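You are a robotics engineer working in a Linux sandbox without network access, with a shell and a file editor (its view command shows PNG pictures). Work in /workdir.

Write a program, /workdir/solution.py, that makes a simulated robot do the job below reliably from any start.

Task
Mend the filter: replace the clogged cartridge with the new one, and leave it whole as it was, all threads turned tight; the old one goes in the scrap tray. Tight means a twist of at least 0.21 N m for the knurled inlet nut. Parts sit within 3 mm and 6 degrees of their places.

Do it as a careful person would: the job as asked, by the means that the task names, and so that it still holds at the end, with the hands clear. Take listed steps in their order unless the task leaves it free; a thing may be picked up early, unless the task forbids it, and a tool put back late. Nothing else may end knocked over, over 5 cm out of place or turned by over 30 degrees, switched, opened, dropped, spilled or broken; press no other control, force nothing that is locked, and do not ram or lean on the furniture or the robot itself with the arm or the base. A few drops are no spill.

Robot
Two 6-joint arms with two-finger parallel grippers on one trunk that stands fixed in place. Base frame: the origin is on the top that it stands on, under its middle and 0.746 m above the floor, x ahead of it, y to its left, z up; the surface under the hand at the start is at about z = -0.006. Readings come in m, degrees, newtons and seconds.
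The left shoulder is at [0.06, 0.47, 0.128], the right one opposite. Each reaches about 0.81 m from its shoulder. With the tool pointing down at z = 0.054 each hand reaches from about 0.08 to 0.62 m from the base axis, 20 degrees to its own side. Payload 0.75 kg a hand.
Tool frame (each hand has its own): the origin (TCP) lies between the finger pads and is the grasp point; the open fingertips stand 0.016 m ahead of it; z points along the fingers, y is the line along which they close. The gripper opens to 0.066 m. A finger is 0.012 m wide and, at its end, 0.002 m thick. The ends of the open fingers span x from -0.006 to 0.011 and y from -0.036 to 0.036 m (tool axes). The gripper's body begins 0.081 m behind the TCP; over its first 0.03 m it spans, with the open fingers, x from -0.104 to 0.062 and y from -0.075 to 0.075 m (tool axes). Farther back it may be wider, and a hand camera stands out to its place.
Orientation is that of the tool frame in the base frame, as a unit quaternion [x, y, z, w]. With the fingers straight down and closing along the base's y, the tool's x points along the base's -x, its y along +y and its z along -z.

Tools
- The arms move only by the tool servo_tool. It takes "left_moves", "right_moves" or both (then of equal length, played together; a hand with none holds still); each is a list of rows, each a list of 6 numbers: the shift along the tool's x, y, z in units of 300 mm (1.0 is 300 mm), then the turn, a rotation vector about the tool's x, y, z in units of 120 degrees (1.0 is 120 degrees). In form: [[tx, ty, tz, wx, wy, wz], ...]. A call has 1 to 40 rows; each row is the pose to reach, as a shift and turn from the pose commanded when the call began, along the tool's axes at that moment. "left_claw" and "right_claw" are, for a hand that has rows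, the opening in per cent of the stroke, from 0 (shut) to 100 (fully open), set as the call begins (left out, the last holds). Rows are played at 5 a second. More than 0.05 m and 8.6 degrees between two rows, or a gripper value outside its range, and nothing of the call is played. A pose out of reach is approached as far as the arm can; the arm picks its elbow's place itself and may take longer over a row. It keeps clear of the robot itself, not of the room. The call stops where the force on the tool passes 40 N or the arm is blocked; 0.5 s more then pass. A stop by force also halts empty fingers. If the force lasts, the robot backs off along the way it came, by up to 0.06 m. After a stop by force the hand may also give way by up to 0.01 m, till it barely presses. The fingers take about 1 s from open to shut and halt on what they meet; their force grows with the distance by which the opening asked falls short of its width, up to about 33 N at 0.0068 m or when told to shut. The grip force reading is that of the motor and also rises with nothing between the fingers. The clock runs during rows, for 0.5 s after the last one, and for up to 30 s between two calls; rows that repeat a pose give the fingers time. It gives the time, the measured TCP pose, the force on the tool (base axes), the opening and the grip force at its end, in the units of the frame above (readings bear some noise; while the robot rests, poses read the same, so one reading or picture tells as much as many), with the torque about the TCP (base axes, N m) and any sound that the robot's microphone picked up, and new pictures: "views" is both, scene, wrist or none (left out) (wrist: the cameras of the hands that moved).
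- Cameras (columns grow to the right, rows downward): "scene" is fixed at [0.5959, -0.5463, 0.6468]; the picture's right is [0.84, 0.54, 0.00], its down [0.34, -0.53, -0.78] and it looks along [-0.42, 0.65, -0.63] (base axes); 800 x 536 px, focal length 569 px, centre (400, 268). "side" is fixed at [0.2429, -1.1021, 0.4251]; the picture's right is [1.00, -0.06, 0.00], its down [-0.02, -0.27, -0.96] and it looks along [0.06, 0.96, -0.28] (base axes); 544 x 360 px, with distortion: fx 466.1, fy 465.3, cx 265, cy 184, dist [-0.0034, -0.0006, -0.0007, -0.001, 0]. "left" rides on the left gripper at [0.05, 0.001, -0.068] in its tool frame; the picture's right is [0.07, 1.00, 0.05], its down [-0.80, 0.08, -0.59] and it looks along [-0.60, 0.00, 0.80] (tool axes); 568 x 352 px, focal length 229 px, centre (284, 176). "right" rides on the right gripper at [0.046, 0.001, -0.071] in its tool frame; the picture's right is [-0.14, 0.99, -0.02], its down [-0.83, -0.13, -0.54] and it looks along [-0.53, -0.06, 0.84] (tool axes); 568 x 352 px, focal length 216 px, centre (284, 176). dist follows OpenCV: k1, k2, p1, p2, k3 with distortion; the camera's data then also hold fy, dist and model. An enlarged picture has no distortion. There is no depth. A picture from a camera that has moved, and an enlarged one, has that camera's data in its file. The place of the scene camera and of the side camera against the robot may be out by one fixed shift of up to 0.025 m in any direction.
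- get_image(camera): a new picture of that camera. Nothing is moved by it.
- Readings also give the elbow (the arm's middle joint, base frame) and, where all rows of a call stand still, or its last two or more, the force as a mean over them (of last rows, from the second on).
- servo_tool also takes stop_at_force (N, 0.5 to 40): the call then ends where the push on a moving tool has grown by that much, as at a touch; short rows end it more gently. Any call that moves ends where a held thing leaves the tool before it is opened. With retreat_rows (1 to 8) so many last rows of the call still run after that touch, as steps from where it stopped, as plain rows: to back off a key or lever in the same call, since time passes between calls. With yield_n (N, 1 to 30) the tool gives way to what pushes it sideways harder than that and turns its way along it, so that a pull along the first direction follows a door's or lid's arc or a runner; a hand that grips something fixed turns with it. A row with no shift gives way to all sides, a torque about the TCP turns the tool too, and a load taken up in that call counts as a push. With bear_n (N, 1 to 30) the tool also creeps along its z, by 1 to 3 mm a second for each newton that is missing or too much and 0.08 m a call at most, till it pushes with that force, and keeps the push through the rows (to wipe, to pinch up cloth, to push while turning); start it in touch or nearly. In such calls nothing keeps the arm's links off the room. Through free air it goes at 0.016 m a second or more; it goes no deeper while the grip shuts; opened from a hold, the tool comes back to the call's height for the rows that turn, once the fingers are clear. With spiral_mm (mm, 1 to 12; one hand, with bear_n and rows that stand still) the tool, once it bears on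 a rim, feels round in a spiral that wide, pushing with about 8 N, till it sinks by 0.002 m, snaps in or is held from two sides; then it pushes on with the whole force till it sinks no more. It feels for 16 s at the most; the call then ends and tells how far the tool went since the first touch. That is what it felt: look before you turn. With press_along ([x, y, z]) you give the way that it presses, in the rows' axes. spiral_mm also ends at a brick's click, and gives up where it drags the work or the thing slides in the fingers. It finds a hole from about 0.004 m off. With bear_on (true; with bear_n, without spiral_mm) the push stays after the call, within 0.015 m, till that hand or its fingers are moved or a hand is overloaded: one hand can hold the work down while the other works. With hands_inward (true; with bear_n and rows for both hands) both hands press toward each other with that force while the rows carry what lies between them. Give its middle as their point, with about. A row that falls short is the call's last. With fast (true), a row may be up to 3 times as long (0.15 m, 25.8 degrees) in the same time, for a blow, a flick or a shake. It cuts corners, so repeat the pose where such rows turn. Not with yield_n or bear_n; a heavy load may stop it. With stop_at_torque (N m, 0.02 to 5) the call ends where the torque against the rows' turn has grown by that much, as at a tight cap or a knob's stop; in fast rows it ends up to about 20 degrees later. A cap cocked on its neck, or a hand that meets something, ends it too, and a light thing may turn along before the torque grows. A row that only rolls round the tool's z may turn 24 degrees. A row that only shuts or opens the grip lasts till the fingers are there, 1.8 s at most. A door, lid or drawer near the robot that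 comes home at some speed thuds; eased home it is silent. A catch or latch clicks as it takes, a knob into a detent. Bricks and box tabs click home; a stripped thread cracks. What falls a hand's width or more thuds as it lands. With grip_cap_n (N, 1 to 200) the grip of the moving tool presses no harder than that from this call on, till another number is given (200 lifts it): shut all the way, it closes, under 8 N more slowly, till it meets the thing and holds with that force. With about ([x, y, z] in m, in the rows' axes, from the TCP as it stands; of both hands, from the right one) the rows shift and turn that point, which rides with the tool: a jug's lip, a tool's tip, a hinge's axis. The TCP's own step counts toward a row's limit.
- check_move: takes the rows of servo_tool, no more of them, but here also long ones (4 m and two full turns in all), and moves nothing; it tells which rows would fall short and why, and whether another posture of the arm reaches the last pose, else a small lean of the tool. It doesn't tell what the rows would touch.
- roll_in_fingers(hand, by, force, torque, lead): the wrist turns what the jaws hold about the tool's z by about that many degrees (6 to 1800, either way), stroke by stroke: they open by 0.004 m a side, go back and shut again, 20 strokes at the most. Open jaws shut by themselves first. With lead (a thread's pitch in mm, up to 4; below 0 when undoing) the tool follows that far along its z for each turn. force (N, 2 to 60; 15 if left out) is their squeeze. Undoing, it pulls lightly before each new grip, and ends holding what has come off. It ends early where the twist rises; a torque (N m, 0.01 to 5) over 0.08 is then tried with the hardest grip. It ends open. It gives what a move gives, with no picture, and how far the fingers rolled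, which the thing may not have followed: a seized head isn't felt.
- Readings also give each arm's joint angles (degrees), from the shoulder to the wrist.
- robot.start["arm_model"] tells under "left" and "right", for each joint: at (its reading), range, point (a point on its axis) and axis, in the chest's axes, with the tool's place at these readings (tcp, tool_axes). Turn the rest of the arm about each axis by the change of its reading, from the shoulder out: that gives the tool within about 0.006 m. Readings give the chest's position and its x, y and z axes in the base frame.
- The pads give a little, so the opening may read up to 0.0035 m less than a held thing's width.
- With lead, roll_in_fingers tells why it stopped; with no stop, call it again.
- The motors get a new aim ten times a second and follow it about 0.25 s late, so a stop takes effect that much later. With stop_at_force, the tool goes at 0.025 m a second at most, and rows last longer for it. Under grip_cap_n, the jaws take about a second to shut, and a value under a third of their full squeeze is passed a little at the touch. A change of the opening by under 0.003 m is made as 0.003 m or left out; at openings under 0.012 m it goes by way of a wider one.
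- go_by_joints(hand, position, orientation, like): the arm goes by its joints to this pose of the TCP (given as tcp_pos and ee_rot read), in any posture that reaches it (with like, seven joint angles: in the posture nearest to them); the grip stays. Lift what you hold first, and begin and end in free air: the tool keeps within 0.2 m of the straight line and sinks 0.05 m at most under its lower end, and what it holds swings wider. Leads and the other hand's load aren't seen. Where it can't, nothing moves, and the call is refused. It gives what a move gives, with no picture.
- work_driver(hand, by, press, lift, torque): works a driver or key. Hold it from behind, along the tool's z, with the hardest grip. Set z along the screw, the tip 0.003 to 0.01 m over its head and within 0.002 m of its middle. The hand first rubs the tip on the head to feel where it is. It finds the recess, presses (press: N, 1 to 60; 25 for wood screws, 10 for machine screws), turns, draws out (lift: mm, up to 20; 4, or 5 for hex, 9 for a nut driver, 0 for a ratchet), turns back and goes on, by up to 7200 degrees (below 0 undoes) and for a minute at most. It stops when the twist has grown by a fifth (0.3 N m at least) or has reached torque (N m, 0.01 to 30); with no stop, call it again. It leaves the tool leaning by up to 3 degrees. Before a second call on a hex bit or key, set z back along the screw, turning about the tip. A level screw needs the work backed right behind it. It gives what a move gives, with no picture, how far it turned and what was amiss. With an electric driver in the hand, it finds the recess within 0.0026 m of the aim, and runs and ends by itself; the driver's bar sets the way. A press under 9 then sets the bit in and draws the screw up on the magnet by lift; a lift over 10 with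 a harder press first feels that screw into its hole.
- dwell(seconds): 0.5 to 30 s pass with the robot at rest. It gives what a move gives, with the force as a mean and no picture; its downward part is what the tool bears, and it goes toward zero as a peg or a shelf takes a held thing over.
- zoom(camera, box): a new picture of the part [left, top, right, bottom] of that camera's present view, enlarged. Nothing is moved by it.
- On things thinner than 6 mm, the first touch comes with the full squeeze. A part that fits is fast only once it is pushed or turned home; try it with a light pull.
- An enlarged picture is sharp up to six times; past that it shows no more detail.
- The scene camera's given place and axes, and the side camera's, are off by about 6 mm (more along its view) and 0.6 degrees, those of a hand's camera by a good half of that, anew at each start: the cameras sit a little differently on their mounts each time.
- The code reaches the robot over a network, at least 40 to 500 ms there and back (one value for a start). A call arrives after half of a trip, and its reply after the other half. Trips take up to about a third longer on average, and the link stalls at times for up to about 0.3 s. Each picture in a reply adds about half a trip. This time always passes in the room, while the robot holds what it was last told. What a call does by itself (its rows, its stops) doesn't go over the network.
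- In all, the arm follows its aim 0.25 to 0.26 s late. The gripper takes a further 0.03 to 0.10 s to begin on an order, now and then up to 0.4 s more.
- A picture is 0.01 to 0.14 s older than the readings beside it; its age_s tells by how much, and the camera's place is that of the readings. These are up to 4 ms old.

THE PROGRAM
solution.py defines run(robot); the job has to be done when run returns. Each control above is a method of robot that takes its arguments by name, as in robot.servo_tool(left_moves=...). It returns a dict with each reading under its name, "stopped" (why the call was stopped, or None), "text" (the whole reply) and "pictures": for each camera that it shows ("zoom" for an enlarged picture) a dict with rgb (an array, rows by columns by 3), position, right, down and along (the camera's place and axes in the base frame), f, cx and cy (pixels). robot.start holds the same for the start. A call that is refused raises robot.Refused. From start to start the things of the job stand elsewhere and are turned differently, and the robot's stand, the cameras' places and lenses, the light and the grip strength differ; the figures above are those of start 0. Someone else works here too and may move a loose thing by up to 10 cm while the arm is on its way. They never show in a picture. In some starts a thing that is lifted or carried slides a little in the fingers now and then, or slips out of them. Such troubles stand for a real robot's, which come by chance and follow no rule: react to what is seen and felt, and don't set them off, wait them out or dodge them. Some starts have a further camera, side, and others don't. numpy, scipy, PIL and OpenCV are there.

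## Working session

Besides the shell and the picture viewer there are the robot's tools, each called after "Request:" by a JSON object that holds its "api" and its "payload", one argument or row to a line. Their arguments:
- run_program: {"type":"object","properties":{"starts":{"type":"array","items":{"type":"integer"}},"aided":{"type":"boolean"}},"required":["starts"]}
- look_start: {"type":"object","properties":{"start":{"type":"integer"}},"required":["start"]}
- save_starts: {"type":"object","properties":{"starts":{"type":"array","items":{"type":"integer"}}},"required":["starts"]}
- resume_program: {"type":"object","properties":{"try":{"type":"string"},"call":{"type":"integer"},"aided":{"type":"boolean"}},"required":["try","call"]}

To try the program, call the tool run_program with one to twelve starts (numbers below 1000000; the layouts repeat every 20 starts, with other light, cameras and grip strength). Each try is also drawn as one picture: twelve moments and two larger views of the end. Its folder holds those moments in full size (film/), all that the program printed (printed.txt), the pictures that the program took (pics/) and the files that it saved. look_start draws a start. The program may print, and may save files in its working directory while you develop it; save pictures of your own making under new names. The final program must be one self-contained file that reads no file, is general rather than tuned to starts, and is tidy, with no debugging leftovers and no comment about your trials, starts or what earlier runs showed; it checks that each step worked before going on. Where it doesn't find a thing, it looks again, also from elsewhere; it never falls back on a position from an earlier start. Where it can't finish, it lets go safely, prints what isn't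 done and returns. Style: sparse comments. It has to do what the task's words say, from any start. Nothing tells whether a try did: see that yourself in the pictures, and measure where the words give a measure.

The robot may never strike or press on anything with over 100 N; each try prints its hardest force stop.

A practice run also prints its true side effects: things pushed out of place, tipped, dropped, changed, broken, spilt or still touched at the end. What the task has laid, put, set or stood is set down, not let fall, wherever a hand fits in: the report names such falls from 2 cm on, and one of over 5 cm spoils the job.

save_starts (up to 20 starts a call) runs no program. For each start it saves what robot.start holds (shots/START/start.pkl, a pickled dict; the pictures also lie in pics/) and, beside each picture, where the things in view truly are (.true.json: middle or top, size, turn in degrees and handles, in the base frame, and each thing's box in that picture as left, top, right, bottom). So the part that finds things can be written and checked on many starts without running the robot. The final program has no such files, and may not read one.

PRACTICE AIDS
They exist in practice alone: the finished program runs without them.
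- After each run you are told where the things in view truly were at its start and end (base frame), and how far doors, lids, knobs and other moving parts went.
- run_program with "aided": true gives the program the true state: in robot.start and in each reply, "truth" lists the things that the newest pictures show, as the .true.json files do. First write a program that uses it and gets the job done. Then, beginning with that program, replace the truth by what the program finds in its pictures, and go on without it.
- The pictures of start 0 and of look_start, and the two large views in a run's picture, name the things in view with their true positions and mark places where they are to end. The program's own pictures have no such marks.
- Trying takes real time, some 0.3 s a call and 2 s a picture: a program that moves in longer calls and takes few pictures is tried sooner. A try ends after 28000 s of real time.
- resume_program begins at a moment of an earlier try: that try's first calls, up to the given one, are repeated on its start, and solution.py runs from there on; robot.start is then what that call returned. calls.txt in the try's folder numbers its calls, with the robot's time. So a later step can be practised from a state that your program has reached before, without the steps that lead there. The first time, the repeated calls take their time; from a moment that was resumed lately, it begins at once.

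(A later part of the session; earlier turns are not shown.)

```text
[546  1038]   feel True left [0.2 0.1 7.3] F [0.7, 0.0, 4.6]
[547  1039]   feel True left [0.2 0.1 7.3] F [-1.5, 1.3, 5.8]
[548  1039]   grip nut 0.60 [-2.4  0.  -6.2] [-2.6  0. ] w 0.031 top-foot [ -0.   -0.4 163.2] TRUE err [-8.7 -6.   0.4] tilt 0
[548  1039]   SCREW_ON left
[549  1042]    roll 92 False [  0.6   0.9 157.1] q 89.3 F [2.3, -4.8, -5.0] Tz 0.08 w 0.0312 32.8
[556  1055]    roll 180 False [ -0.7  -0.6 151.9] q 88.8 F [-2.1, 1.4, 2.4] Tz 0.06 w 0.031 33.2
[563  1067]    roll 179 False [ -1.1  -0.6 150.9] q 89.4 F [-4.3, 5.5, 1.0] Tz 0.01 w 0.0312 32.7
[568  1076]    roll 179 False [ -0.4  -0.1 151.5] q 90.2 F [3.5, -8.1, 0.0] Tz 0.01 w 0.0312 33.1
[574  1088]    roll 180 False [  0.3  -0.2 150. ] q 89.3 F [-2.6, 4.2, -0.1] Tz 0.07 w 0.0312 33.3
[579  1097]    roll 180 False [ -0.9  -0.6 149.3] q 90.1 F [3.4, -7.5, 0.8] Tz 0.05 w 0.0312 33.0
[584  1108]    roll 180 False [ -0.5  -0.6 148.5] q 89.2 F [-2.7, 5.6, 0.7] Tz 0.05 w 0.0312 33.6
[590  1118]    roll 179 False [ -0.5  -0.5 147.9] q 89.8 F [-4.4, 5.8, -0.4] Tz 0.05 w 0.0312 32.7
[595  1129]    roll 179 False [ -0.5  -0.5 147.4] q 89.8 F [2.1, -6.2, 0.3] Tz 0.03 w 0.0312 32.9
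[601  1149]    roll 179 False [ -0.7  -0.4 145.2] q 89.6 F [-5.3, 7.2, -0.8] Tz 0.06 w 0.0312 33.5
[607  1169]    roll 180 False [ -0.9  -0.6 146.2] q 89.9 F [2.6, -5.6, -3.3] Tz 0.08 w 0.0312 33.1
[612  1188]    roll 180 False [ -0.6  -0.3 145.5] q 89.8 F [2.3, -4.3, -5.0] Tz 0.03 w 0.031 32.7
[620  1205]       ! ['stopped in row 32 (left hand): the torque grew by the amount asked; the commanded pose is now the measured one']
[620  1205]    roll 180 True [ -0.1  -0.1 143. ] q -0.8 F [0.6, -2.1, 1.1] Tz -0.05 w 0.031 33.0
[621  1206]    roll 2 False [ -0.1  -0.1 143. ] q -0.8 F [1.5, -0.9, 2.0] Tz 0.05 w 0.031 32.5
[622  1207]    roll 2 False [ -0.1  -0.1 143. ] q -0.8 F [0.0, -0.7, 0.8] Tz 0.34 w 0.031 33.1
[623  1208]    roll 2 False [ -0.1  -0.1 143. ] q -0.1 F [-0.6, -1.9, 1.7] Tz 0.42 w 0.031 32.5
[626  1211]   locate left r16 score 0.63 [259.2 102.2 147.2] d [-0.1 -0.2 -0.1] tilt [-0.9  0.1]
[626  1211]  sight nut True [259.2 102.2 147.4] TRUE err [-8.8 -5.8  0.4] tilt 0
The filter is mended; the nut took 0.42 N m.
[628  1218] cpu 125 pictures 186

start 5: the program ran to its end; ended at 732 s after 321 calls; force stops 0; side effects: none; picture: runs/015_start5/film.png
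truly, at the start (base frame, m): new cartridge middle [0.34, 0.252, 0.012], turned 150.0 degrees; filter shell middle [0.281, 0.135, 0.084], turned -94.0 degrees; knurled inlet nut middle [0.281, 0.135, 0.141], turned -31.0 degrees; scrap top [0.26, -0.021, 0.004], turned -160.0 degrees
truly, at the end (base frame, m): mineral cartridge middle [0.281, 0.135, 0.06], turned -94.0 degrees; new cartridge middle [0.34, 0.252, 0.012], turned 150.0 degrees; carbon cartridge middle [0.056, 0.164, 0.012], turned -95.0 degrees; filter shell middle [0.158, 0.066, 0.042], turned -119.0 degrees; knurled inlet nut middle [0.151, 0.187, 0.013], turned -144.0 degrees; clogged cartridge middle [0.336, 0.349, 0.012], turned -65.0 degrees; scrap top [0.26, -0.021, 0.004], turned -160.0 degrees
   17.3] d [-0.7 -2.4 -2.8] tilt [-42.2 -35.4]
[314   696]    locate right r21 score 0.18 [ 569.3 -410.2   26.6] d [-0.7 -0.2 -3.2] tilt [40.8 37.2]
[315   696]    locate right r21 score 0.57 [ 539.4 -381.9   54.1] d [-52.6  58.1  32. ] tilt [44.6 35.8]
[315   696]    locate right r21 score 0.55 [ 522.5 -397.5   55. ] d [-57.5  62.5  32.9] tilt [-44.5 -36. ]
[315   696]    locate right r21 score 0.49 [ 577.5 -462.6   20. ] d [ 3.5 -6.6 -2.1] tilt [-44.5 -35.9]
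[315   696]    locate right r21 score 0.26 [ 613.7 -465.6   15.6] d [ 9.7 -7.6 -6.5] tilt [49.  29.6]
[315   696]    locate right r21 score 0.17 [ 598.6 -444.9   39.9] d [-7.4  5.1 10.1] tilt [40.9 34.8]
[316   696]    locate right r21 score 0.59 [ 513.6 -385.3   34.3] d [-12.4  12.7  12.2] tilt [-44.5 -36. ]
[316   696]    locate right r21 score 0.58 [ 529.1 -367.5   29.8] d [-8.9  8.5  7.7] tilt [44.5 36. ]
[317   696]    locate right r21 score 0.56 [380.8 -43.3  20.6] d [2.8 8.7 0.5] tilt [-46.5  21. ]
[317   696]    locate right r21 score 0.60 [424.2 -69.   22. ] d [ 4.2 -1.  -7.8] tilt [ 46.5 -21.3]
[317   696]    locate right r21 score 0.53 [401.4 -44.5  27. ] d [ 1.4 -2.5 -2.8] tilt [51.4 -4. ]
[317   696]    locate right r21 score 0.53 [381.5 -42.8  15.5] d [ 1.5 -0.8 -4.6] tilt [-51.4   4. ]
[317   696]    locate right r21 score 0.50 [393.6 -59.9  40.7] d [-4.4  8.1 10.9] tilt [51.5 -3.7]
[317   696]    colour carbon rg 0.30 rb 0.65 lum -0.51
[318   696]    locate right r21 score 0.57 [408.8 -44.3  19.1] d [ 0.8 -0.3 -1. ] tilt [-46.5  21.3]
[318   696]    locate right r21 score 0.53 [424.4 -64.1  26.1] d [ 2.4 -2.1 -3.7] tilt [ 46.1 -21.5]
[318   696]    locate right r21 score 0.59 [405.6 -60.2  11.7] d [-14.4  -8.2  -8.3] tilt [-46.3  21.5]
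[318   696]    locate right r21 score 0.26 [411.9 -42.8  27.7] d [ 1.9  1.2 -4.1] tilt [-31.   -7.3]
[318   696]    locate right r21 score 0.21 [431.1 -54.8  18.7] d [ 3.1  1.2 -3.4] tilt [ 44.  -36.6]
[318   696]    colour carbon rg 0.06 rb 0.05 lum -0.08
[319   696]    locate right r21 score 0.59 [ 506.5 -375.4   18.9] d [ 2.5 -3.4 -3.2] tilt [-44.2 -36.3]
[319   696]    locate right r21 score 0.58 [ 505.4 -374.    18. ] d [23.4  8.  -4.1] tilt [-44.2 -36.3]
[319   696]    locate right r21 score 0.58 [ 523.2 -359.5   19. ] d [23.2  6.5 -3.1] tilt [44.2 36.3]
Stopped: the new cartridge is nowhere to be seen. Not done: put the clogged cartridge in the scrap tray, fit the new cartridge, close the filter, tighten the nut.
[321   732] cpu 308 pictures 163

start 6: the program ran to its end; ended at 391 s after 234 calls; force stops 0; side effects: none; picture: runs/015_start6/film.png
truly, at the start (base frame, m): new cartridge middle [0.262, 0.133, 0.003], turned -5.0 degrees; filter shell middle [0.139, 0.086, 0.073], turned -83.0 degrees; knurled inlet nut middle [0.139, 0.086, 0.128], turned -95.0 degrees; scrap top [0.204, -0.135, -0.005], turned -28.0 degrees; leaflet middle [0.455, 0.186, 0.116], turned -82.0 degrees
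truly, at the end (base frame, m): mineral cartridge middle [0.139, 0.086, 0.05], turned -83.0 degrees; new cartridge middle [0.262, 0.133, 0.003], turned -5.0 degrees; carbon cartridge middle [0.201, 0.211, 0.003], turned -63.0 degrees; filter shell middle [0.242, -0.01, 0.032], turned -74.0 degrees; knurled inlet nut middle [0.025, 0.172, 0.004], turned -126.0 degrees; clogged cartridge middle [-0.156, 0.022, 0.003], turned -60.0 degrees; scrap top [0.204, -0.135, -0.005], turned -28.0 degrees; scrap tray middle [0.204, -0.135, 0.002], turned -28.0 degrees
  84.6   7.1] d [ 9.3  8.6 -8.2] tilt [-7.3 -3.7]
[196   336]    locate scene r22 score 0.25 [28.7 68.4  6.6] d [ 0.7  6.4 -8.6] tilt [-4.8  3.7]
[197   336]    locate scene r22 score 0.21 [ 42.8 128.6 -13.1] d [ 12.8  26.6 -28.3] tilt [3.9 1. ]
[199   345]    locate left r22 score 0.83 [180.5 262.9  17.2] d [-1.7 -2.   1.9] tilt [-1.1  1.8]
[199   345]    colour clogged rg 0.24 rb 0.86 lum -0.20
[199   345]  spot [-156.    16.    15.2] bare 0.062
[199   345]  plan left [180.5 262.8  14.7] q [-59.8 -85.  131.7   0.   41.2   0.2] lean 2
[201   348]   locate left r22 score 0.84 [179.2 263.   17.8] d [-1.3  0.1  0.5] tilt [-0.9  1.1]
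[201   348]   colour clogged rg 0.23 rb 0.86 lum -0.23
[201   348]  sight clogged cartridge True [179.4 262.8  17.5] TRUE err [-7.6  4.8  3.5] tilt 180
[203   350]  settle [0.2 0.2 4.5] rot [ 0.  -0.  -0.2] calls 2
[204   352]  feel False left [-0.4 -0.7 -0.1] F [1.1, -1.1, 2.8]
[206   356]  feel False left [-1.  -0.4 -0.4] F [1.0, 0.1, -4.2]
[207   356]  grip clogged cartridge 0.80 [ 1.2  0.  -3.5] [ 0.5 -0. ] w 0.042 top-foot [ 41.4 171.7  45.4] TRUE err [-7.8  5.6  3.3] tilt 180
[207   356]  SET_DOWN left [-156.    16.    15.2]
[210   367]   grip clogged cartridge 0.82 [ 1.   0.4 -3.5] [0.5 0. ] w 0.042 top-foot [-293.8  -73.5   37.3] TRUE err [-2.  -1.6  4.2] tilt 177
[212   370]   feel True left [-2.6  1.5 13.8] F [-1.6, -3.4, 2.3]
[213   372]   feel True left [-1.7  3.  13.6] F [0.6, 2.6, 2.0]
[214   374]   feel True left [-1.7  3.4 13.6] F [1.7, 2.2, 2.2]
[217   376]   locate left r22 score 0.84 [-157.2   19.9   19.9] d [ 0.5  0.5 -0.9] tilt [0.1 1.5]
[217   376]   colour clogged rg 0.25 rb 0.95 lum -0.33
[217   376]  sight clogged cartridge True [-157.1   19.8   20.3] TRUE err [-1.1 -2.2  6.3] tilt 180
[217   376] STEP clogged cartridge tray
the left arm was held up: None
[219   379] STEP clogged cartridge tray
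the left arm was held up: None
[221   381] STEP clogged cartridge tray
the left arm was held up: None
[223   382] STEP clogged cartridge tray
the left arm was held up: None
[225   384] STEP clogged cartridge tray
the left arm was held up: None
[227   386] STEP clogged cartridge tray
the left arm was held up: None
[229   387] STEP clogged cartridge tray
the left arm was held up: None
Stopped: the clogged cartridge could not be put on the tray. Not done: put the clogged cartridge in the scrap tray, fit the new cartridge, close the filter, tighten the nut.
the left arm was held up: None
[234   391] cpu 23 pictures 58

start 7: the program ran to its end; ended at 698 s after 379 calls; force stops 0; side effects: none; picture: runs/015_start7/film.png
truly, at the start (base frame, m): new cartridge middle [0.234, 0.029, 0.007], turned 160.0 degrees; filter shell middle [0.277, 0.137, 0.08], turned -84.0 degrees; knurled inlet nut middle [0.277, 0.137, 0.136], turned -161.0 degrees; scrap top [0.358, -0.105, -0.001], turned -174.0 degrees; scrap tray middle [0.358, -0.105, 0.006], turned -174.0 degrees; leaflet middle [0.616, 0.074, 0.134], turned -82.0 degrees
truly, at the end (base frame, m): mineral cartridge middle [0.276, 0.136, 0.056], turned -84.0 degrees; new cartridge middle [0.277, 0.136, 0.08], turned -170.0 degrees; carbon cartridge middle [0.276, 0.137, 0.104], turned -61.0 degrees; filter shell middle [0.276, 0.137, 0.08], turned -115.0 degrees; knurled inlet nut middle [0.277, 0.137, 0.135], turned -152.0 degrees; clogged cartridge middle [0.358, -0.104, 0.011], turned -129.0 degrees; scrap top [0.358, -0.105, -0.001], turned -174.0 degrees; scrap tray middle [0.358, -0.105, 0.006], turned -174.0 degrees
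.0309 top-foot [  1.8   0.7 175.3] TRUE err [-4.7  0.6 -1.4] tilt 5
[290   525]   grip nut 0.65 [ 0.3  0.3 -7.5] [-0.4  0. ] w 0.0309 top-foot [  2.1  -1.5 178.5] TRUE err [-4.4  1.4 -1.2] tilt 0
[293   528]   settle [-0.4 -0.   1.9] rot [ 0.3  0.3 -0.1] calls 3
[294   530]   feel True left [ 0.5 -0.1  6.7] F [-0.7, 0.7, -4.9]
[295   531]   feel True left [0.3 0.2 6.8] F [-0.1, 0.7, -2.6]
[296   531]   grip nut 0.64 [ 0.5  0.2 -8.5] [-0.4  0. ] w 0.0309 top-foot [  0.1   0.3 163.1] TRUE err [-4.5  1.2  0.4] tilt 0
[296   531]   SCREW_ON left
[297   533]    roll 88 False [  0.1  -0.2 154.4] q 89.4 F [2.3, -1.0, -6.9] Tz 0.03 w 0.0308 31.7
[304   544]    roll 179 False [ -0.7  -0.6 153.1] q 89.5 F [-2.3, -0.5, 2.7] Tz 0.01 w 0.0308 31.6
[311   556]    roll 179 False [  0.1  -0.2 152.5] q 89.5 F [5.0, -7.6, 0.7] Tz 0.04 w 0.0308 31.9
[319   568]    roll 179 False [ -0.4  -0.5 149.9] q 89.5 F [-3.3, 5.4, 0.2] Tz 0.05 w 0.0308 32.5
[327   580]    roll 180 False [  0.3  -0.3 149. ] q 89.6 F [-3.0, 6.5, 0.9] Tz 0.03 w 0.0308 32.2
[332   589]    roll 180 False [  0.1  -0.2 149.9] q 89.5 F [4.1, -5.6, -3.5] Tz 0.03 w 0.0309 31.8
[336   597]    roll 180 False [  0.3  -0.3 149.2] q 89.0 F [3.4, -6.4, -2.2] Tz 0.08 w 0.0308 32.3
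[341   606]    roll 179 False [ -0.5  -0.7 146.9] q 89.5 F [-3.6, 5.3, -0.9] Tz 0.04 w 0.0309 31.4
[349   618]    roll 179 False [  1.1   0.7 146.6] q 88.8 F [8.3, -12.0, 0.2] Tz 0.05 w 0.0309 31.9
[356   639]    roll 180 False [  0.1  -0.4 146.2] q 89.3 F [-3.3, 5.3, 0.2] Tz 0.09 w 0.0309 31.9
[362   658]    roll 179 False [  0.2   0.  145.9] q 90.3 F [3.8, -7.3, -0.3] Tz 0.05 w 0.0309 31.9
[369   682]       ! ['stopped in row 18 (left hand): the torque grew by the amount asked; the commanded pose is now the measured one']
[369   682]    roll 180 True [  0.2   0.  146.4] q 81.1 F [0.5, -0.8, -0.9] Tz -0.08 w 0.0309 31.8
[370   683]    roll 2 False [  0.2   0.  146.4] q 81.1 F [0.2, 0.6, 0.6] Tz 0.09 w 0.0309 32.0
[371   683]    roll 2 False [  0.2   0.  146.4] q 81.2 F [-0.4, -0.6, -0.3] Tz 0.32 w 0.0309 31.9
[372   684]    roll 2 False [  0.2   0.  146.4] q 82.2 F [-0.5, 0.4, 0.9] Tz 0.33 w 0.0309 32.3
[373   685]    roll 2 False [  0.2   0.  146.4] q 83.4 F [0.0, -1.2, 0.2] Tz 0.43 w 0.0309 31.3
[376   687]   locate left r16 score 0.67 [272.5 138.4 149.6] d [1.  0.4 1.6] tilt [1.6 0.6]
[376   687]  sight nut True [271.9 137.9 148.6] TRUE err [-5.1  0.9  0.6] tilt 0
The filter is mended; the nut took 0.43 N m.
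[379   698] cpu 66 pictures 99

start 8: the program ran to its end; ended at 501 s after 269 calls; force stops 10, the hardest at 62 N; side effects: none; picture: runs/015_start8/film.png
truly, at the start (base frame, m): new cartridge middle [0.284, 0.153, 0.009], turned -74.0 degrees; filter shell middle [0.266, 0.068, 0.079], turned -84.0 degrees; knurled inlet nut middle [0.266, 0.068, 0.136], turned 103.0 degrees; scrap top [0.359, -0.21, -0.001], turned -87.0 degrees; scrap tray middle [0.359, -0.21, 0.006], turned -87.0 degrees; leaflet middle [0.537, -0.031, 0.138], turned -76.0 degrees
truly, at the end (base frame, m): mineral cartridge middle [0.266, 0.068, 0.055], turned -84.0 degrees; new cartridge middle [0.284, 0.153, 0.009], turned -74.0 degrees; carbon cartridge middle [0.127, 0.098, 0.007], turned -103.0 degrees; filter shell middle [0.287, 0.273, 0.037], turned -63.0 degrees; knurled inlet nut middle [0.182, 0.18, 0.009], turned 162.0 degrees; clogged cartridge middle [0.163, -0.028, 0.007], turned -103.0 degrees; scrap top [0.359, -0.21, -0.001], turned -87.0 degrees; scrap tray middle [0.359, -0.21, 0.006], turned -87.0 degrees
ge aside
[257   479]  spot [160.  -28.   19.4] bare 0.063
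[257   479]  plan right [ 635.2 -210.6   22.8] q [ 24.6 -34.9  55.8  -1.5  39.1   2.8] lean 30
[258   480]    ! ['stops so far: 6, the hardest at 62 N', 'stopped in row 4 (right hand): the force on the tool passed its limit at 55 N (the readings are from after the']
[259   481]    ! ['stops so far: 6, the hardest at 62 N']
the right arm was held up: None
[259   481] STEP new cartridge aside
[259   481]  spot [160.  -28.   19.4] bare 0.063
[259   481]  plan right [ 635.2 -210.6   22.8] q [ 24.6 -34.9  55.8  -1.5  39.1   2.8] lean 30
[260   483]    ! ['stops so far: 7, the hardest at 62 N', 'stopped in row 4 (right hand): the force on the tool passed its limit at 48 N (the readings are from after the']
[261   484]    ! ['stops so far: 7, the hardest at 62 N']
the right arm was held up: None
[261   484] STEP new cartridge aside
[261   484]  spot [160.  -28.   19.4] bare 0.063
[261   484]  plan right [ 635.2 -210.6   22.8] q [ 24.6 -34.9  55.8  -1.5  39.1   2.8] lean 30
[262   486]    ! ['stops so far: 8, the hardest at 62 N', 'stopped in row 4 (right hand): the force on the tool passed its limit at 58 N (the readings are from after the']
[263   487]    ! ['stops so far: 8, the hardest at 62 N']
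the right arm was held up: None
[263   487] STEP new cartridge aside
[263   487]  spot [160.  -28.   19.4] bare 0.063
[263   487]  plan right [ 635.2 -210.6   22.8] q [ 24.6 -34.9  55.8  -1.5  39.1   2.8] lean 30
[264   488]    ! ['stops so far: 9, the hardest at 62 N', 'stopped in row 4 (right hand): the force on the tool passed its limit at 48 N (the readings are from after the']
[265   490]    ! ['stops so far: 9, the hardest at 62 N']
the right arm was held up: None
[265   490] STEP new cartridge aside
[265   490]  spot [160.  -28.   19.4] bare 0.063
[265   490]  plan right [ 635.2 -210.6   22.8] q [ 24.6 -34.9  55.8  -1.5  39.1   2.8] lean 30
[266   491]    ! ['stops so far: 10, the hardest at 62 N', 'stopped in row 4 (right hand): the force on the tool passed its limit at 54 N (the readings are from after the']
[267   492]    ! ['stops so far: 10, the hardest at 62 N']
the right arm was held up: None
Stopped: the new cartridge could not be put aside. Not done: put the clogged cartridge in the scrap tray, fit the new cartridge, close the filter, tighten the nut.
[268   494]   ! ['stops so far: 10, the hardest at 62 N']
[269   501]   ! ['stops so far: 10, the hardest at 62 N']
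[269   501] cpu 62 pictures 89

start 9: the program ran to its end; ended at 1721 s after 982 calls; force stops 0; side effects: none; picture: runs/015_start9/film.png
truly, at the start (base frame, m): new cartridge middle [0.278, 0.036, 0.002], turned -61.0 degrees; filter shell middle [0.229, 0.122, 0.074], turned -84.0 degrees; knurled inlet nut middle [0.229, 0.122, 0.13], turned 118.0 degrees; scrap top [0.307, -0.149, -0.006], turned -82.0 degrees; scrap tray middle [0.307, -0.149, 0.001], turned -82.0 degrees; leaflet middle [0.565, 0.199, 0.133], turned -83.0 degrees
truly, at the end (base frame, m): new cartridge middle [0.229, 0.123, 0.074], turned -61.0 degrees; filter shell middle [0.23, 0.122, 0.074], turned -73.0 degrees; knurled inlet nut middle [0.229, 0.122, 0.14], turned -71.0 degrees; clogged cartridge middle [0.306, -0.152, 0.006], turned -143.0 degrees; scrap top [0.307, -0.149, -0.006], turned -82.0 degrees; scrap tray middle [0.307, -0.149, 0.001], turned -82.0 degrees; leaflet middle [0.565, 0.199, 0.133], turned -83.0 degrees
 [7.5 5.8 0.3] tilt 0
[952  1672]   feel False left [-1.   2.1 -7.4] F [-1.1, 3.1, -3.2]
[953  1672]   grip nut 0.64 [-2.2  0.3 -8.4] [ 0.1 -0. ] w 0.0305 top-foot [ -0.4   1.3 170.7] TRUE err [8.7 5.6 0.7] tilt 0
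[955  1674]   grip nut 0.63 [-2.1  0.3 -8.6] [ 0.1 -0. ] w 0.0305 top-foot [ -0.5   1.4 170.8] TRUE err [7.7 5.7 0.9] tilt 0
[959  1681]   settle [-0.3 -0.5  2.1] rot [-0.  -0.3  0.2] calls 4
[960  1682]   feel True left [-0.2  0.1  9.3] F [-2.0, 2.1, -3.8]
[961  1684]   feel True left [0.1 0.1 8.9] F [-2.5, 2.7, -2.9]
[962  1684]   grip nut 0.47 [  1.2   0.3 -10.3] [ 5. -0.] w 0.0308 top-foot [ -0.8   1.6 166.1] TRUE err [7.4 6.9 0.2] tilt 3
the nut caught on its way down
[963  1688]   feel False left [-0.9 -0.9  4.2] F [-0.2, -0.9, -5.2]
[964  1688]   grip nut 0.64 [ 0.3  0.3 -9.9] [ 5. -0.] w 0.0308 top-foot [ -1.2   0.  182.3] TRUE err [ 7.9  6.3 -0.6] tilt 3
[966  1690]   grip nut 0.64 [ 0.7  0.2 -9.9] [ 5. -0.] w 0.0308 top-foot [ -1.6  -1.5 183.5] TRUE err [ 8.5  5.8 -0.4] tilt 2
[968  1694]   settle [ 0.3 -0.4  4.2] rot [0.2 0.  0.3] calls 2
[969  1696]   feel True left [-1.  -1.1  9.8] F [-0.2, 1.7, 5.2]
[970  1698]   feel True left [-1.1 -1.1  9.8] F [1.2, -1.8, 4.4]
[971  1698]   grip nut 0.61 [  0.8   0.2 -10. ] [ 5. -0.] w 0.0305 top-foot [  0.2  -0.2 165.3] TRUE err [8.3 6.1 0.4] tilt 0
the nut caught on its way down
[972  1701]   feel True left [  1.   -1.4 -11.7] F [2.3, -3.1, 1.0]
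[973  1701]   grip nut 0.62 [ 0.7  0.1 -9.9] [ 5. -0.] w 0.0305 top-foot [  1.   -1.7 166.6] TRUE err [8.2 6.6 0.7] tilt 1
[974  1703]   feel False left [-0.6  1.5 -9.3] F [0.1, 0.5, -4.2]
[975  1703]   grip nut 0.67 [  5.2  -0.  -10.6] [11.6 -0. ] w 0.0311 top-foot [ -1.8   3.5 170.2] TRUE err [ 7.3  7.8 -0.7] tilt 6
[976  1706]   feel False left [-0.8  0.9 -7.6] F [-0.5, 0.0, -3.5]
[977  1706]   grip nut 0.67 [  5.7   0.2 -10.7] [11.6 -0. ] w 0.0311 top-foot [ -2.5   4.9 171.1] TRUE err [6.6 8.2 0.2] tilt 5
[979  1708]   grip nut 0.65 [  5.6   0.2 -10.2] [11.6 -0. ] w 0.0308 top-foot [ -0.4   0.3 167.4] TRUE err [7.7 6.6 1.5] tilt 0
the nut sits askew in the fingers
[979  1708] STEP nut filter
[979  1708]  spot [104.  172.   15.9] bare 0.068
[979  1708]  SET_DOWN left [104.  172.   15.9]
[980  1712]     ! ['stopped in row 4 (left hand): the held thing left the tool; the commanded pose is now the measured one']
the nut slipped out of the fingers
Stopped: the nut could not be put on the filter. Not done: tighten the nut.
[982  1720] cpu 95 pictures 273

start 10: the program ran to its end; ended at 764 s after 367 calls; force stops 0; side effects: none; picture: runs/015_start10/film.png
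truly, at the start (base frame, m): new cartridge middle [0.338, 0.084, 0.005], turned -134.0 degrees; filter shell middle [0.224, 0.122, 0.075], turned -80.0 degrees; knurled inlet nut middle [0.224, 0.122, 0.129], turned -80.0 degrees; scrap top [0.35, -0.14, -0.002], turned -96.0 degrees; scrap tray middle [0.35, -0.14, 0.004], turned -96.0 degrees; leaflet middle [0.544, 0.068, 0.119], turned -91.0 degrees
truly, at the end (base frame, m): new cartridge middle [0.224, 0.121, 0.075], turned -143.0 degrees; filter shell middle [0.224, 0.122, 0.075], turned -79.0 degrees; knurled inlet nut middle [0.224, 0.122, 0.129], turned -52.0 degrees; clogged cartridge middle [0.349, -0.14, 0.009], turned -125.0 degrees; scrap top [0.35, -0.14, -0.002], turned -96.0 degrees; scrap tray middle [0.35, -0.14, 0.004], turned -96.0 degrees
 -0.5  3.7] rot [ 0.   0.  -0.1] calls 2
[294   604]  feel False left [-0.7  0.7  0.8] F [-0.7, -1.1, 2.6]
[296   608]  feel False left [-0.2  1.8 -1.5] F [1.3, -1.4, -5.0]
[297   608]  grip nut 0.62 [-1.1  0.3 -7.6] [-0.2 -0. ] w 0.0298 top-foot [-129.5   51.2   42.5] TRUE err [ 1.6 -2.3  0.2] tilt 0
[297   608]  THREAD_ON left
[299   613]   grip nut 0.66 [-0.8  0.3 -8.2] [-0.2 -0. ] w 0.0298 top-foot [  1.1   3.5 169.1] TRUE err [ 2.2 -1.1  1.9] tilt 0
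[306   623]   settle [-0.5  0.7 -0. ] rot [-0.2  0.1  0.2] calls 7
[307   624]   feel True left [0.  0.6 5.9] F [0.3, 0.8, 2.9]
[308   624]   grip nut 0.63 [-3.3  0.  -6.7] [2.7 0. ] w 0.0298 top-foot [  1.1  -1.8 154.3] TRUE err [ 2.2 -2.3  0. ] tilt 0
[308   624]   SCREW_ON left
[309   628]    roll 95 False [  1.5   0.4 147.1] q 89.3 F [0.8, 0.7, -6.2] Tz 0.08 w 0.0298 33.4
[316   641]    roll 179 False [  0.1  -0.3 147.9] q 89.4 F [1.3, -1.7, 0.9] Tz 0.06 w 0.0298 32.9
[321   652]    roll 180 False [  0.4   0.1 146.4] q 89.4 F [0.5, -1.5, -6.6] Tz 0.07 w 0.0298 32.8
[325   662]    roll 180 False [ -0.1  -0.  146.6] q 89.6 F [1.2, -3.8, -3.6] Tz 0.03 w 0.0298 33.4
[329   671]    roll 180 False [  0.1  -0.2 145.6] q 89.1 F [3.3, -5.0, -4.8] Tz 0.05 w 0.0298 32.9
[333   680]    roll 180 False [  0.2   0.  145.2] q 88.9 F [4.3, -6.5, -0.1] Tz 0.07 w 0.0298 33.2
[337   689]    roll 180 False [  0.1   0.  144.5] q 89.5 F [3.4, -5.0, 0.0] Tz 0.03 w 0.0299 33.4
[343   701]    roll 180 False [  0.1  -0.2 142.3] q 89.7 F [2.6, -6.0, -0.6] Tz 0.02 w 0.0299 32.7
[347   710]    roll 180 False [  0.3   0.1 141.3] q 89.4 F [3.1, -6.2, -4.7] Tz 0.02 w 0.0299 32.5
[352   729]    roll 179 False [  0.3  -0.1 141.4] q 89.2 F [3.6, -5.2, -7.3] Tz 0.09 w 0.0299 32.7
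[359   750]       ! ['stopped in row 14 (left hand): the torque grew by the amount asked; the commanded pose is now the measured one']
[359   750]    roll 180 True [ -0.3  -0.4 140.3] q 64.7 F [0.8, -2.0, 0.0] Tz -0.16 w 0.0299 32.7
[360   751]    roll 2 False [ -0.3  -0.4 140.3] q 64.7 F [0.5, -0.8, 0.3] Tz 0.09 w 0.0299 33.1
[361   752]    roll 2 False [ -0.3  -0.4 140.3] q 64.7 F [0.2, 0.0, -0.2] Tz 0.3 w 0.0299 33.5
[362   753]    roll 2 False [ -0.3  -0.4 140.3] q 64.7 F [-0.7, -0.1, 1.2] Tz 0.52 w 0.0299 32.9
[365   756]   locate left r16 score 0.71 [225.3 121.2 144.4] d [ 0.2 -0.3  0. ] tilt [0.6 0.8]
[365   756]  sight nut True [225.1 121.  144.2] TRUE err [ 1.1 -1.   2.2] tilt 0
The filter is mended; the nut took 0.52 N m.
[367   764] cpu 32 pictures 81

start 11: the program ran to its end; ended at 682 s after 362 calls; force stops 0; side effects: none; picture: runs/015_start11/film.png
truly, at the start (base frame, m): new cartridge middle [0.165, 0.026, 0.002], turned 131.0 degrees; filter shell middle [0.301, 0.073, 0.07], turned -80.0 degrees; knurled inlet nut middle [0.301, 0.073, 0.122], turned -80.0 degrees; scrap top [0.255, -0.107, -0.006], turned 23.0 degrees; scrap tray middle [0.255, -0.107, 0.001], turned 23.0 degrees; leaflet middle [0.508, 0.224, 0.117], turned -71.0 degrees
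truly, at the end (base frame, m): new cartridge middle [0.301, 0.073, 0.07], turned 151.0 degrees; filter shell middle [0.301, 0.074, 0.07], turned -46.0 degrees; knurled inlet nut middle [0.301, 0.073, 0.122], turned -107.0 degrees; clogged cartridge middle [0.258, -0.105, 0.005], turned -20.0 degrees; scrap top [0.255, -0.107, -0.006], turned 23.0 degrees; leaflet middle [0.508, 0.224, 0.117], turned -71.0 degrees; scrap tray middle [0.255, -0.107, 0.001], turned 23.0 degrees
[277   516]  feel False left [-0.   0.3 -1.3] F [0.4, 0.6, -5.0]
[278   516]  grip nut 0.60 [ 1.4 -0.2 -8.6] [-0.2  0. ] w 0.0299 top-foot [  8.4 143.7  44.1] TRUE err [-1.8 -9.6 -0.2] tilt 0
[278   516]  THREAD_ON left
[280   521]   grip nut 0.68 [ 1.6 -0.3 -8.1] [-0.2 -0. ] w 0.0299 top-foot [ -0.9   0.6 167.1] TRUE err [-5.2 -9.7 -1.2] tilt 1
[282   524]   settle [-0.4  0.4  2.1] rot [ 0.1  0.  -0. ] calls 2
[283   526]   feel True left [ 0.2 -0.7  5.7] F [1.9, -2.7, 2.3]
[284   526]   grip nut 0.62 [ 2.  -0.4 -8.9] [-0.2  0. ] w 0.0299 top-foot [ -0.   -0.4 153.6] TRUE err [-5.3 -8.7 -0.7] tilt 0
[284   526]   SCREW_ON left
[285   528]    roll 90 False [ -2.4  -1.3 144.6] q 89.8 F [-3.2, 2.5, -1.4] Tz 0.02 w 0.0299 33.2
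[292   540]    roll 179 False [ -0.2   0.2 143.1] q 89.4 F [2.3, -3.9, 7.6] Tz 0.07 w 0.0299 32.6
[299   552]    roll 179 False [ -0.7  -0.5 143.8] q 89.2 F [-5.0, 5.4, 0.7] Tz 0.02 w 0.0299 33.0
[305   562]    roll 179 False [  1.    0.9 143.3] q 89.6 F [4.0, -6.8, -0.1] Tz 0.07 w 0.0292 33.1
[310   572]    roll 179 False [  0.8   0.5 141.6] q 89.5 F [-3.2, 7.5, 0.4] Tz 0.03 w 0.0292 33.1
[315   582]    roll 179 False [  0.5   0.6 142.6] q 89.6 F [5.1, -6.8, -4.1] Tz 0.09 w 0.0289 32.8
[320   592]    roll 180 False [ -0.6  -0.2 141. ] q 89.7 F [-4.5, 6.6, 3.3] Tz 0.04 w 0.0289 32.7
[326   602]    roll 179 False [  0.1   0.3 139.4] q 89.5 F [3.9, -7.7, -0.3] Tz 0.05 w 0.0289 33.1
[333   614]    roll 180 False [  1.4   1.2 140. ] q 89.6 F [7.0, -9.4, 0.3] Tz 0.04 w 0.0289 32.9
[341   636]    roll 180 False [  1.5   1.4 138.3] q 89.3 F [4.9, -4.8, -1.8] Tz 0.05 w 0.0292 33.5
[349   658]    roll 179 False [  0.6   1.  137.5] q 89.1 F [5.4, -9.8, -5.5] Tz 0.04 w 0.0292 32.7
[354   668]       ! ['stopped in row 15 (left hand): the torque grew by the amount asked; the commanded pose is now the measured one']
[354   668]    roll 180 True [  0.    0.1 136.7] q -53.3 F [-1.2, 2.3, -0.2] Tz -0.2 w 0.0292 33.5
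[355   669]    roll 2 False [  0.    0.1 136.7] q -53.5 F [-0.4, 2.7, -0.5] Tz 0.0 w 0.0292 33.2
[356   670]    roll 2 False [  0.    0.1 136.7] q -53.5 F [-0.9, 1.4, 0.2] Tz 0.22 w 0.0292 33.1
[357   671]    roll 2 False [  0.    0.1 136.7] q -53.4 F [-0.9, -0.7, -0.1] Tz 0.45 w 0.0292 32.7
[360   674]   locate left r15 score 0.57 [296.3  64.6 134.6] d [ 0.6 -0.1  0.1] tilt [ 0.4 -0.2]
[360   674]  sight nut True [296.3  64.6 134.6] TRUE err [-4.7 -8.4 -0.4] tilt 0
The filter is mended; the nut took 0.45 N m.
[362   682] cpu 31 pictures 80

start 12: the program ran to its end; ended at 946 s after 492 calls; force stops 0; side effects: none; picture: runs/015_start12/film.png
truly, at the start (base frame, m): new cartridge middle [0.08, -0.072, 0.004], turned -124.0 degrees; filter shell middle [0.269, -0.002, 0.073], turned -95.0 degrees; knurled inlet nut middle [0.269, -0.002, 0.127], turned 104.0 degrees; scrap top [0.317, -0.288, -0.004], turned -86.0 degrees; scrap tray middle [0.317, -0.288, 0.003], turned -86.0 degrees
truly, at the end (base frame, m): new cartridge middle [0.269, -0.001, 0.073], turned 175.0 degrees; filter shell middle [0.269, -0.001, 0.073], turned -103.0 degrees; knurled inlet nut middle [0.269, -0.002, 0.126], turned -148.0 degrees; clogged cartridge middle [0.319, -0.287, 0.007], turned -155.0 degrees; scrap top [0.317, -0.288, -0.004], turned -86.0 degrees; scrap tray middle [0.317, -0.288, 0.003], turned -86.0 degrees
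TRUE err [10.2  0.2 -0.5] tilt 0
[411   749]  THREAD_ON left
[413   754]   grip nut 0.67 [ 0.9 -0.7 -8.4] [-0.1 -0. ] w 0.0298 top-foot [  3.5  -2.1 168.4] TRUE err [10.1  1.1 -0.9] tilt 0
[416   759]   settle [0.1 0.4 0.8] rot [ 0.5 -0.1 -0.3] calls 3
[417   760]   feel True left [-0.6  0.   7.3] F [4.4, -8.8, 2.1]
[418   762]   feel True left [-0.7  0.2  7.1] F [1.3, -0.1, 5.4]
[419   762]   grip nut 0.64 [-2.7 -0.6 -7.3] [-0.1 -0. ] w 0.0296 top-foot [  1.1  -2.7 154.8] TRUE err [10.6 -0.6 -2.6] tilt 5
[419   762]   SCREW_ON left
[420   765]    roll 95 False [ -0.4  -0.2 147.6] q 89.5 F [-2.9, 5.8, 1.9] Tz 0.02 w 0.0296 33.1
[424   774]    roll 180 False [  0.5   0.4 145.7] q 89.8 F [-1.9, 3.4, -0.7] Tz 0.06 w 0.0296 33.3
[431   786]    roll 179 False [  1.2   0.6 144.3] q 89.2 F [2.8, -6.4, -4.5] Tz 0.05 w 0.0296 33.2
[435   796]    roll 179 False [  0.5   0.3 144.8] q 89.1 F [4.9, -9.6, -0.4] Tz 0.01 w 0.0298 33.0
[440   806]    roll 179 False [ -0.2   0.1 145.3] q 89.2 F [-2.7, 6.2, -0.1] Tz 0.02 w 0.0298 33.0
[444   816]    roll 179 False [  0.5   0.4 143.8] q 89.4 F [-2.2, 3.4, -0.1] Tz 0.01 w 0.0298 32.9
[452   830]    roll 180 False [  1.    0.4 140.3] q 89.6 F [5.4, -8.2, 1.4] Tz 0.05 w 0.0298 32.9
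[459   843]    roll 179 False [  0.6   0.5 139.3] q 89.6 F [2.8, -4.7, 0.1] Tz 0.02 w 0.0299 33.0
[464   854]    roll 179 False [  0.9   0.5 139.1] q 89.4 F [-3.2, 7.6, -1.3] Tz 0.02 w 0.0299 32.8
[469   874]    roll 179 False [  1.1   0.6 138.2] q 89.3 F [-3.1, 8.8, 0.2] Tz 0.07 w 0.0299 33.5
[475   895]    roll 179 False [  1.3   0.7 140.2] q 89.7 F [4.2, -6.7, 0.3] Tz 0.05 w 0.0299 32.8
[480   916]    roll 179 False [ -0.3   0.1 139.2] q 89.4 F [4.3, -7.8, 2.2] Tz 0.04 w 0.0303 32.8
[484   929]       ! ['stopped in row 28 (left hand): the torque grew by the amount asked; the commanded pose is now the measured one']
[484   929]    roll 180 True [  0.1   0.3 139.9] q -12.8 F [1.1, -3.1, 1.0] Tz -0.16 w 0.0303 33.1
[485   930]    roll 2 False [  0.1   0.3 139.9] q -13.0 F [1.3, -1.4, 0.5] Tz 0.01 w 0.0303 33.2
[486   931]    roll 2 False [  0.1   0.3 139.9] q -13.0 F [2.0, -2.8, 0.8] Tz 0.24 w 0.0303 33.0
[487   932]    roll 2 False [  0.1   0.3 139.9] q -12.7 F [2.0, -7.5, 5.9] Tz 0.38 w 0.0303 33.0
[490   936]   locate left r16 score 0.59 [279.9  -0.4 138.8] d [ 0.4 -0.5 -1.1] tilt [ 0.4 -0.4]
[490   936]  sight nut True [279.7  -0.1 139.6] TRUE err [10.7  1.9  0.6] tilt 0
The filter is mended; the nut took 0.38 N m.
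[492   945] cpu 38 pictures 106
```

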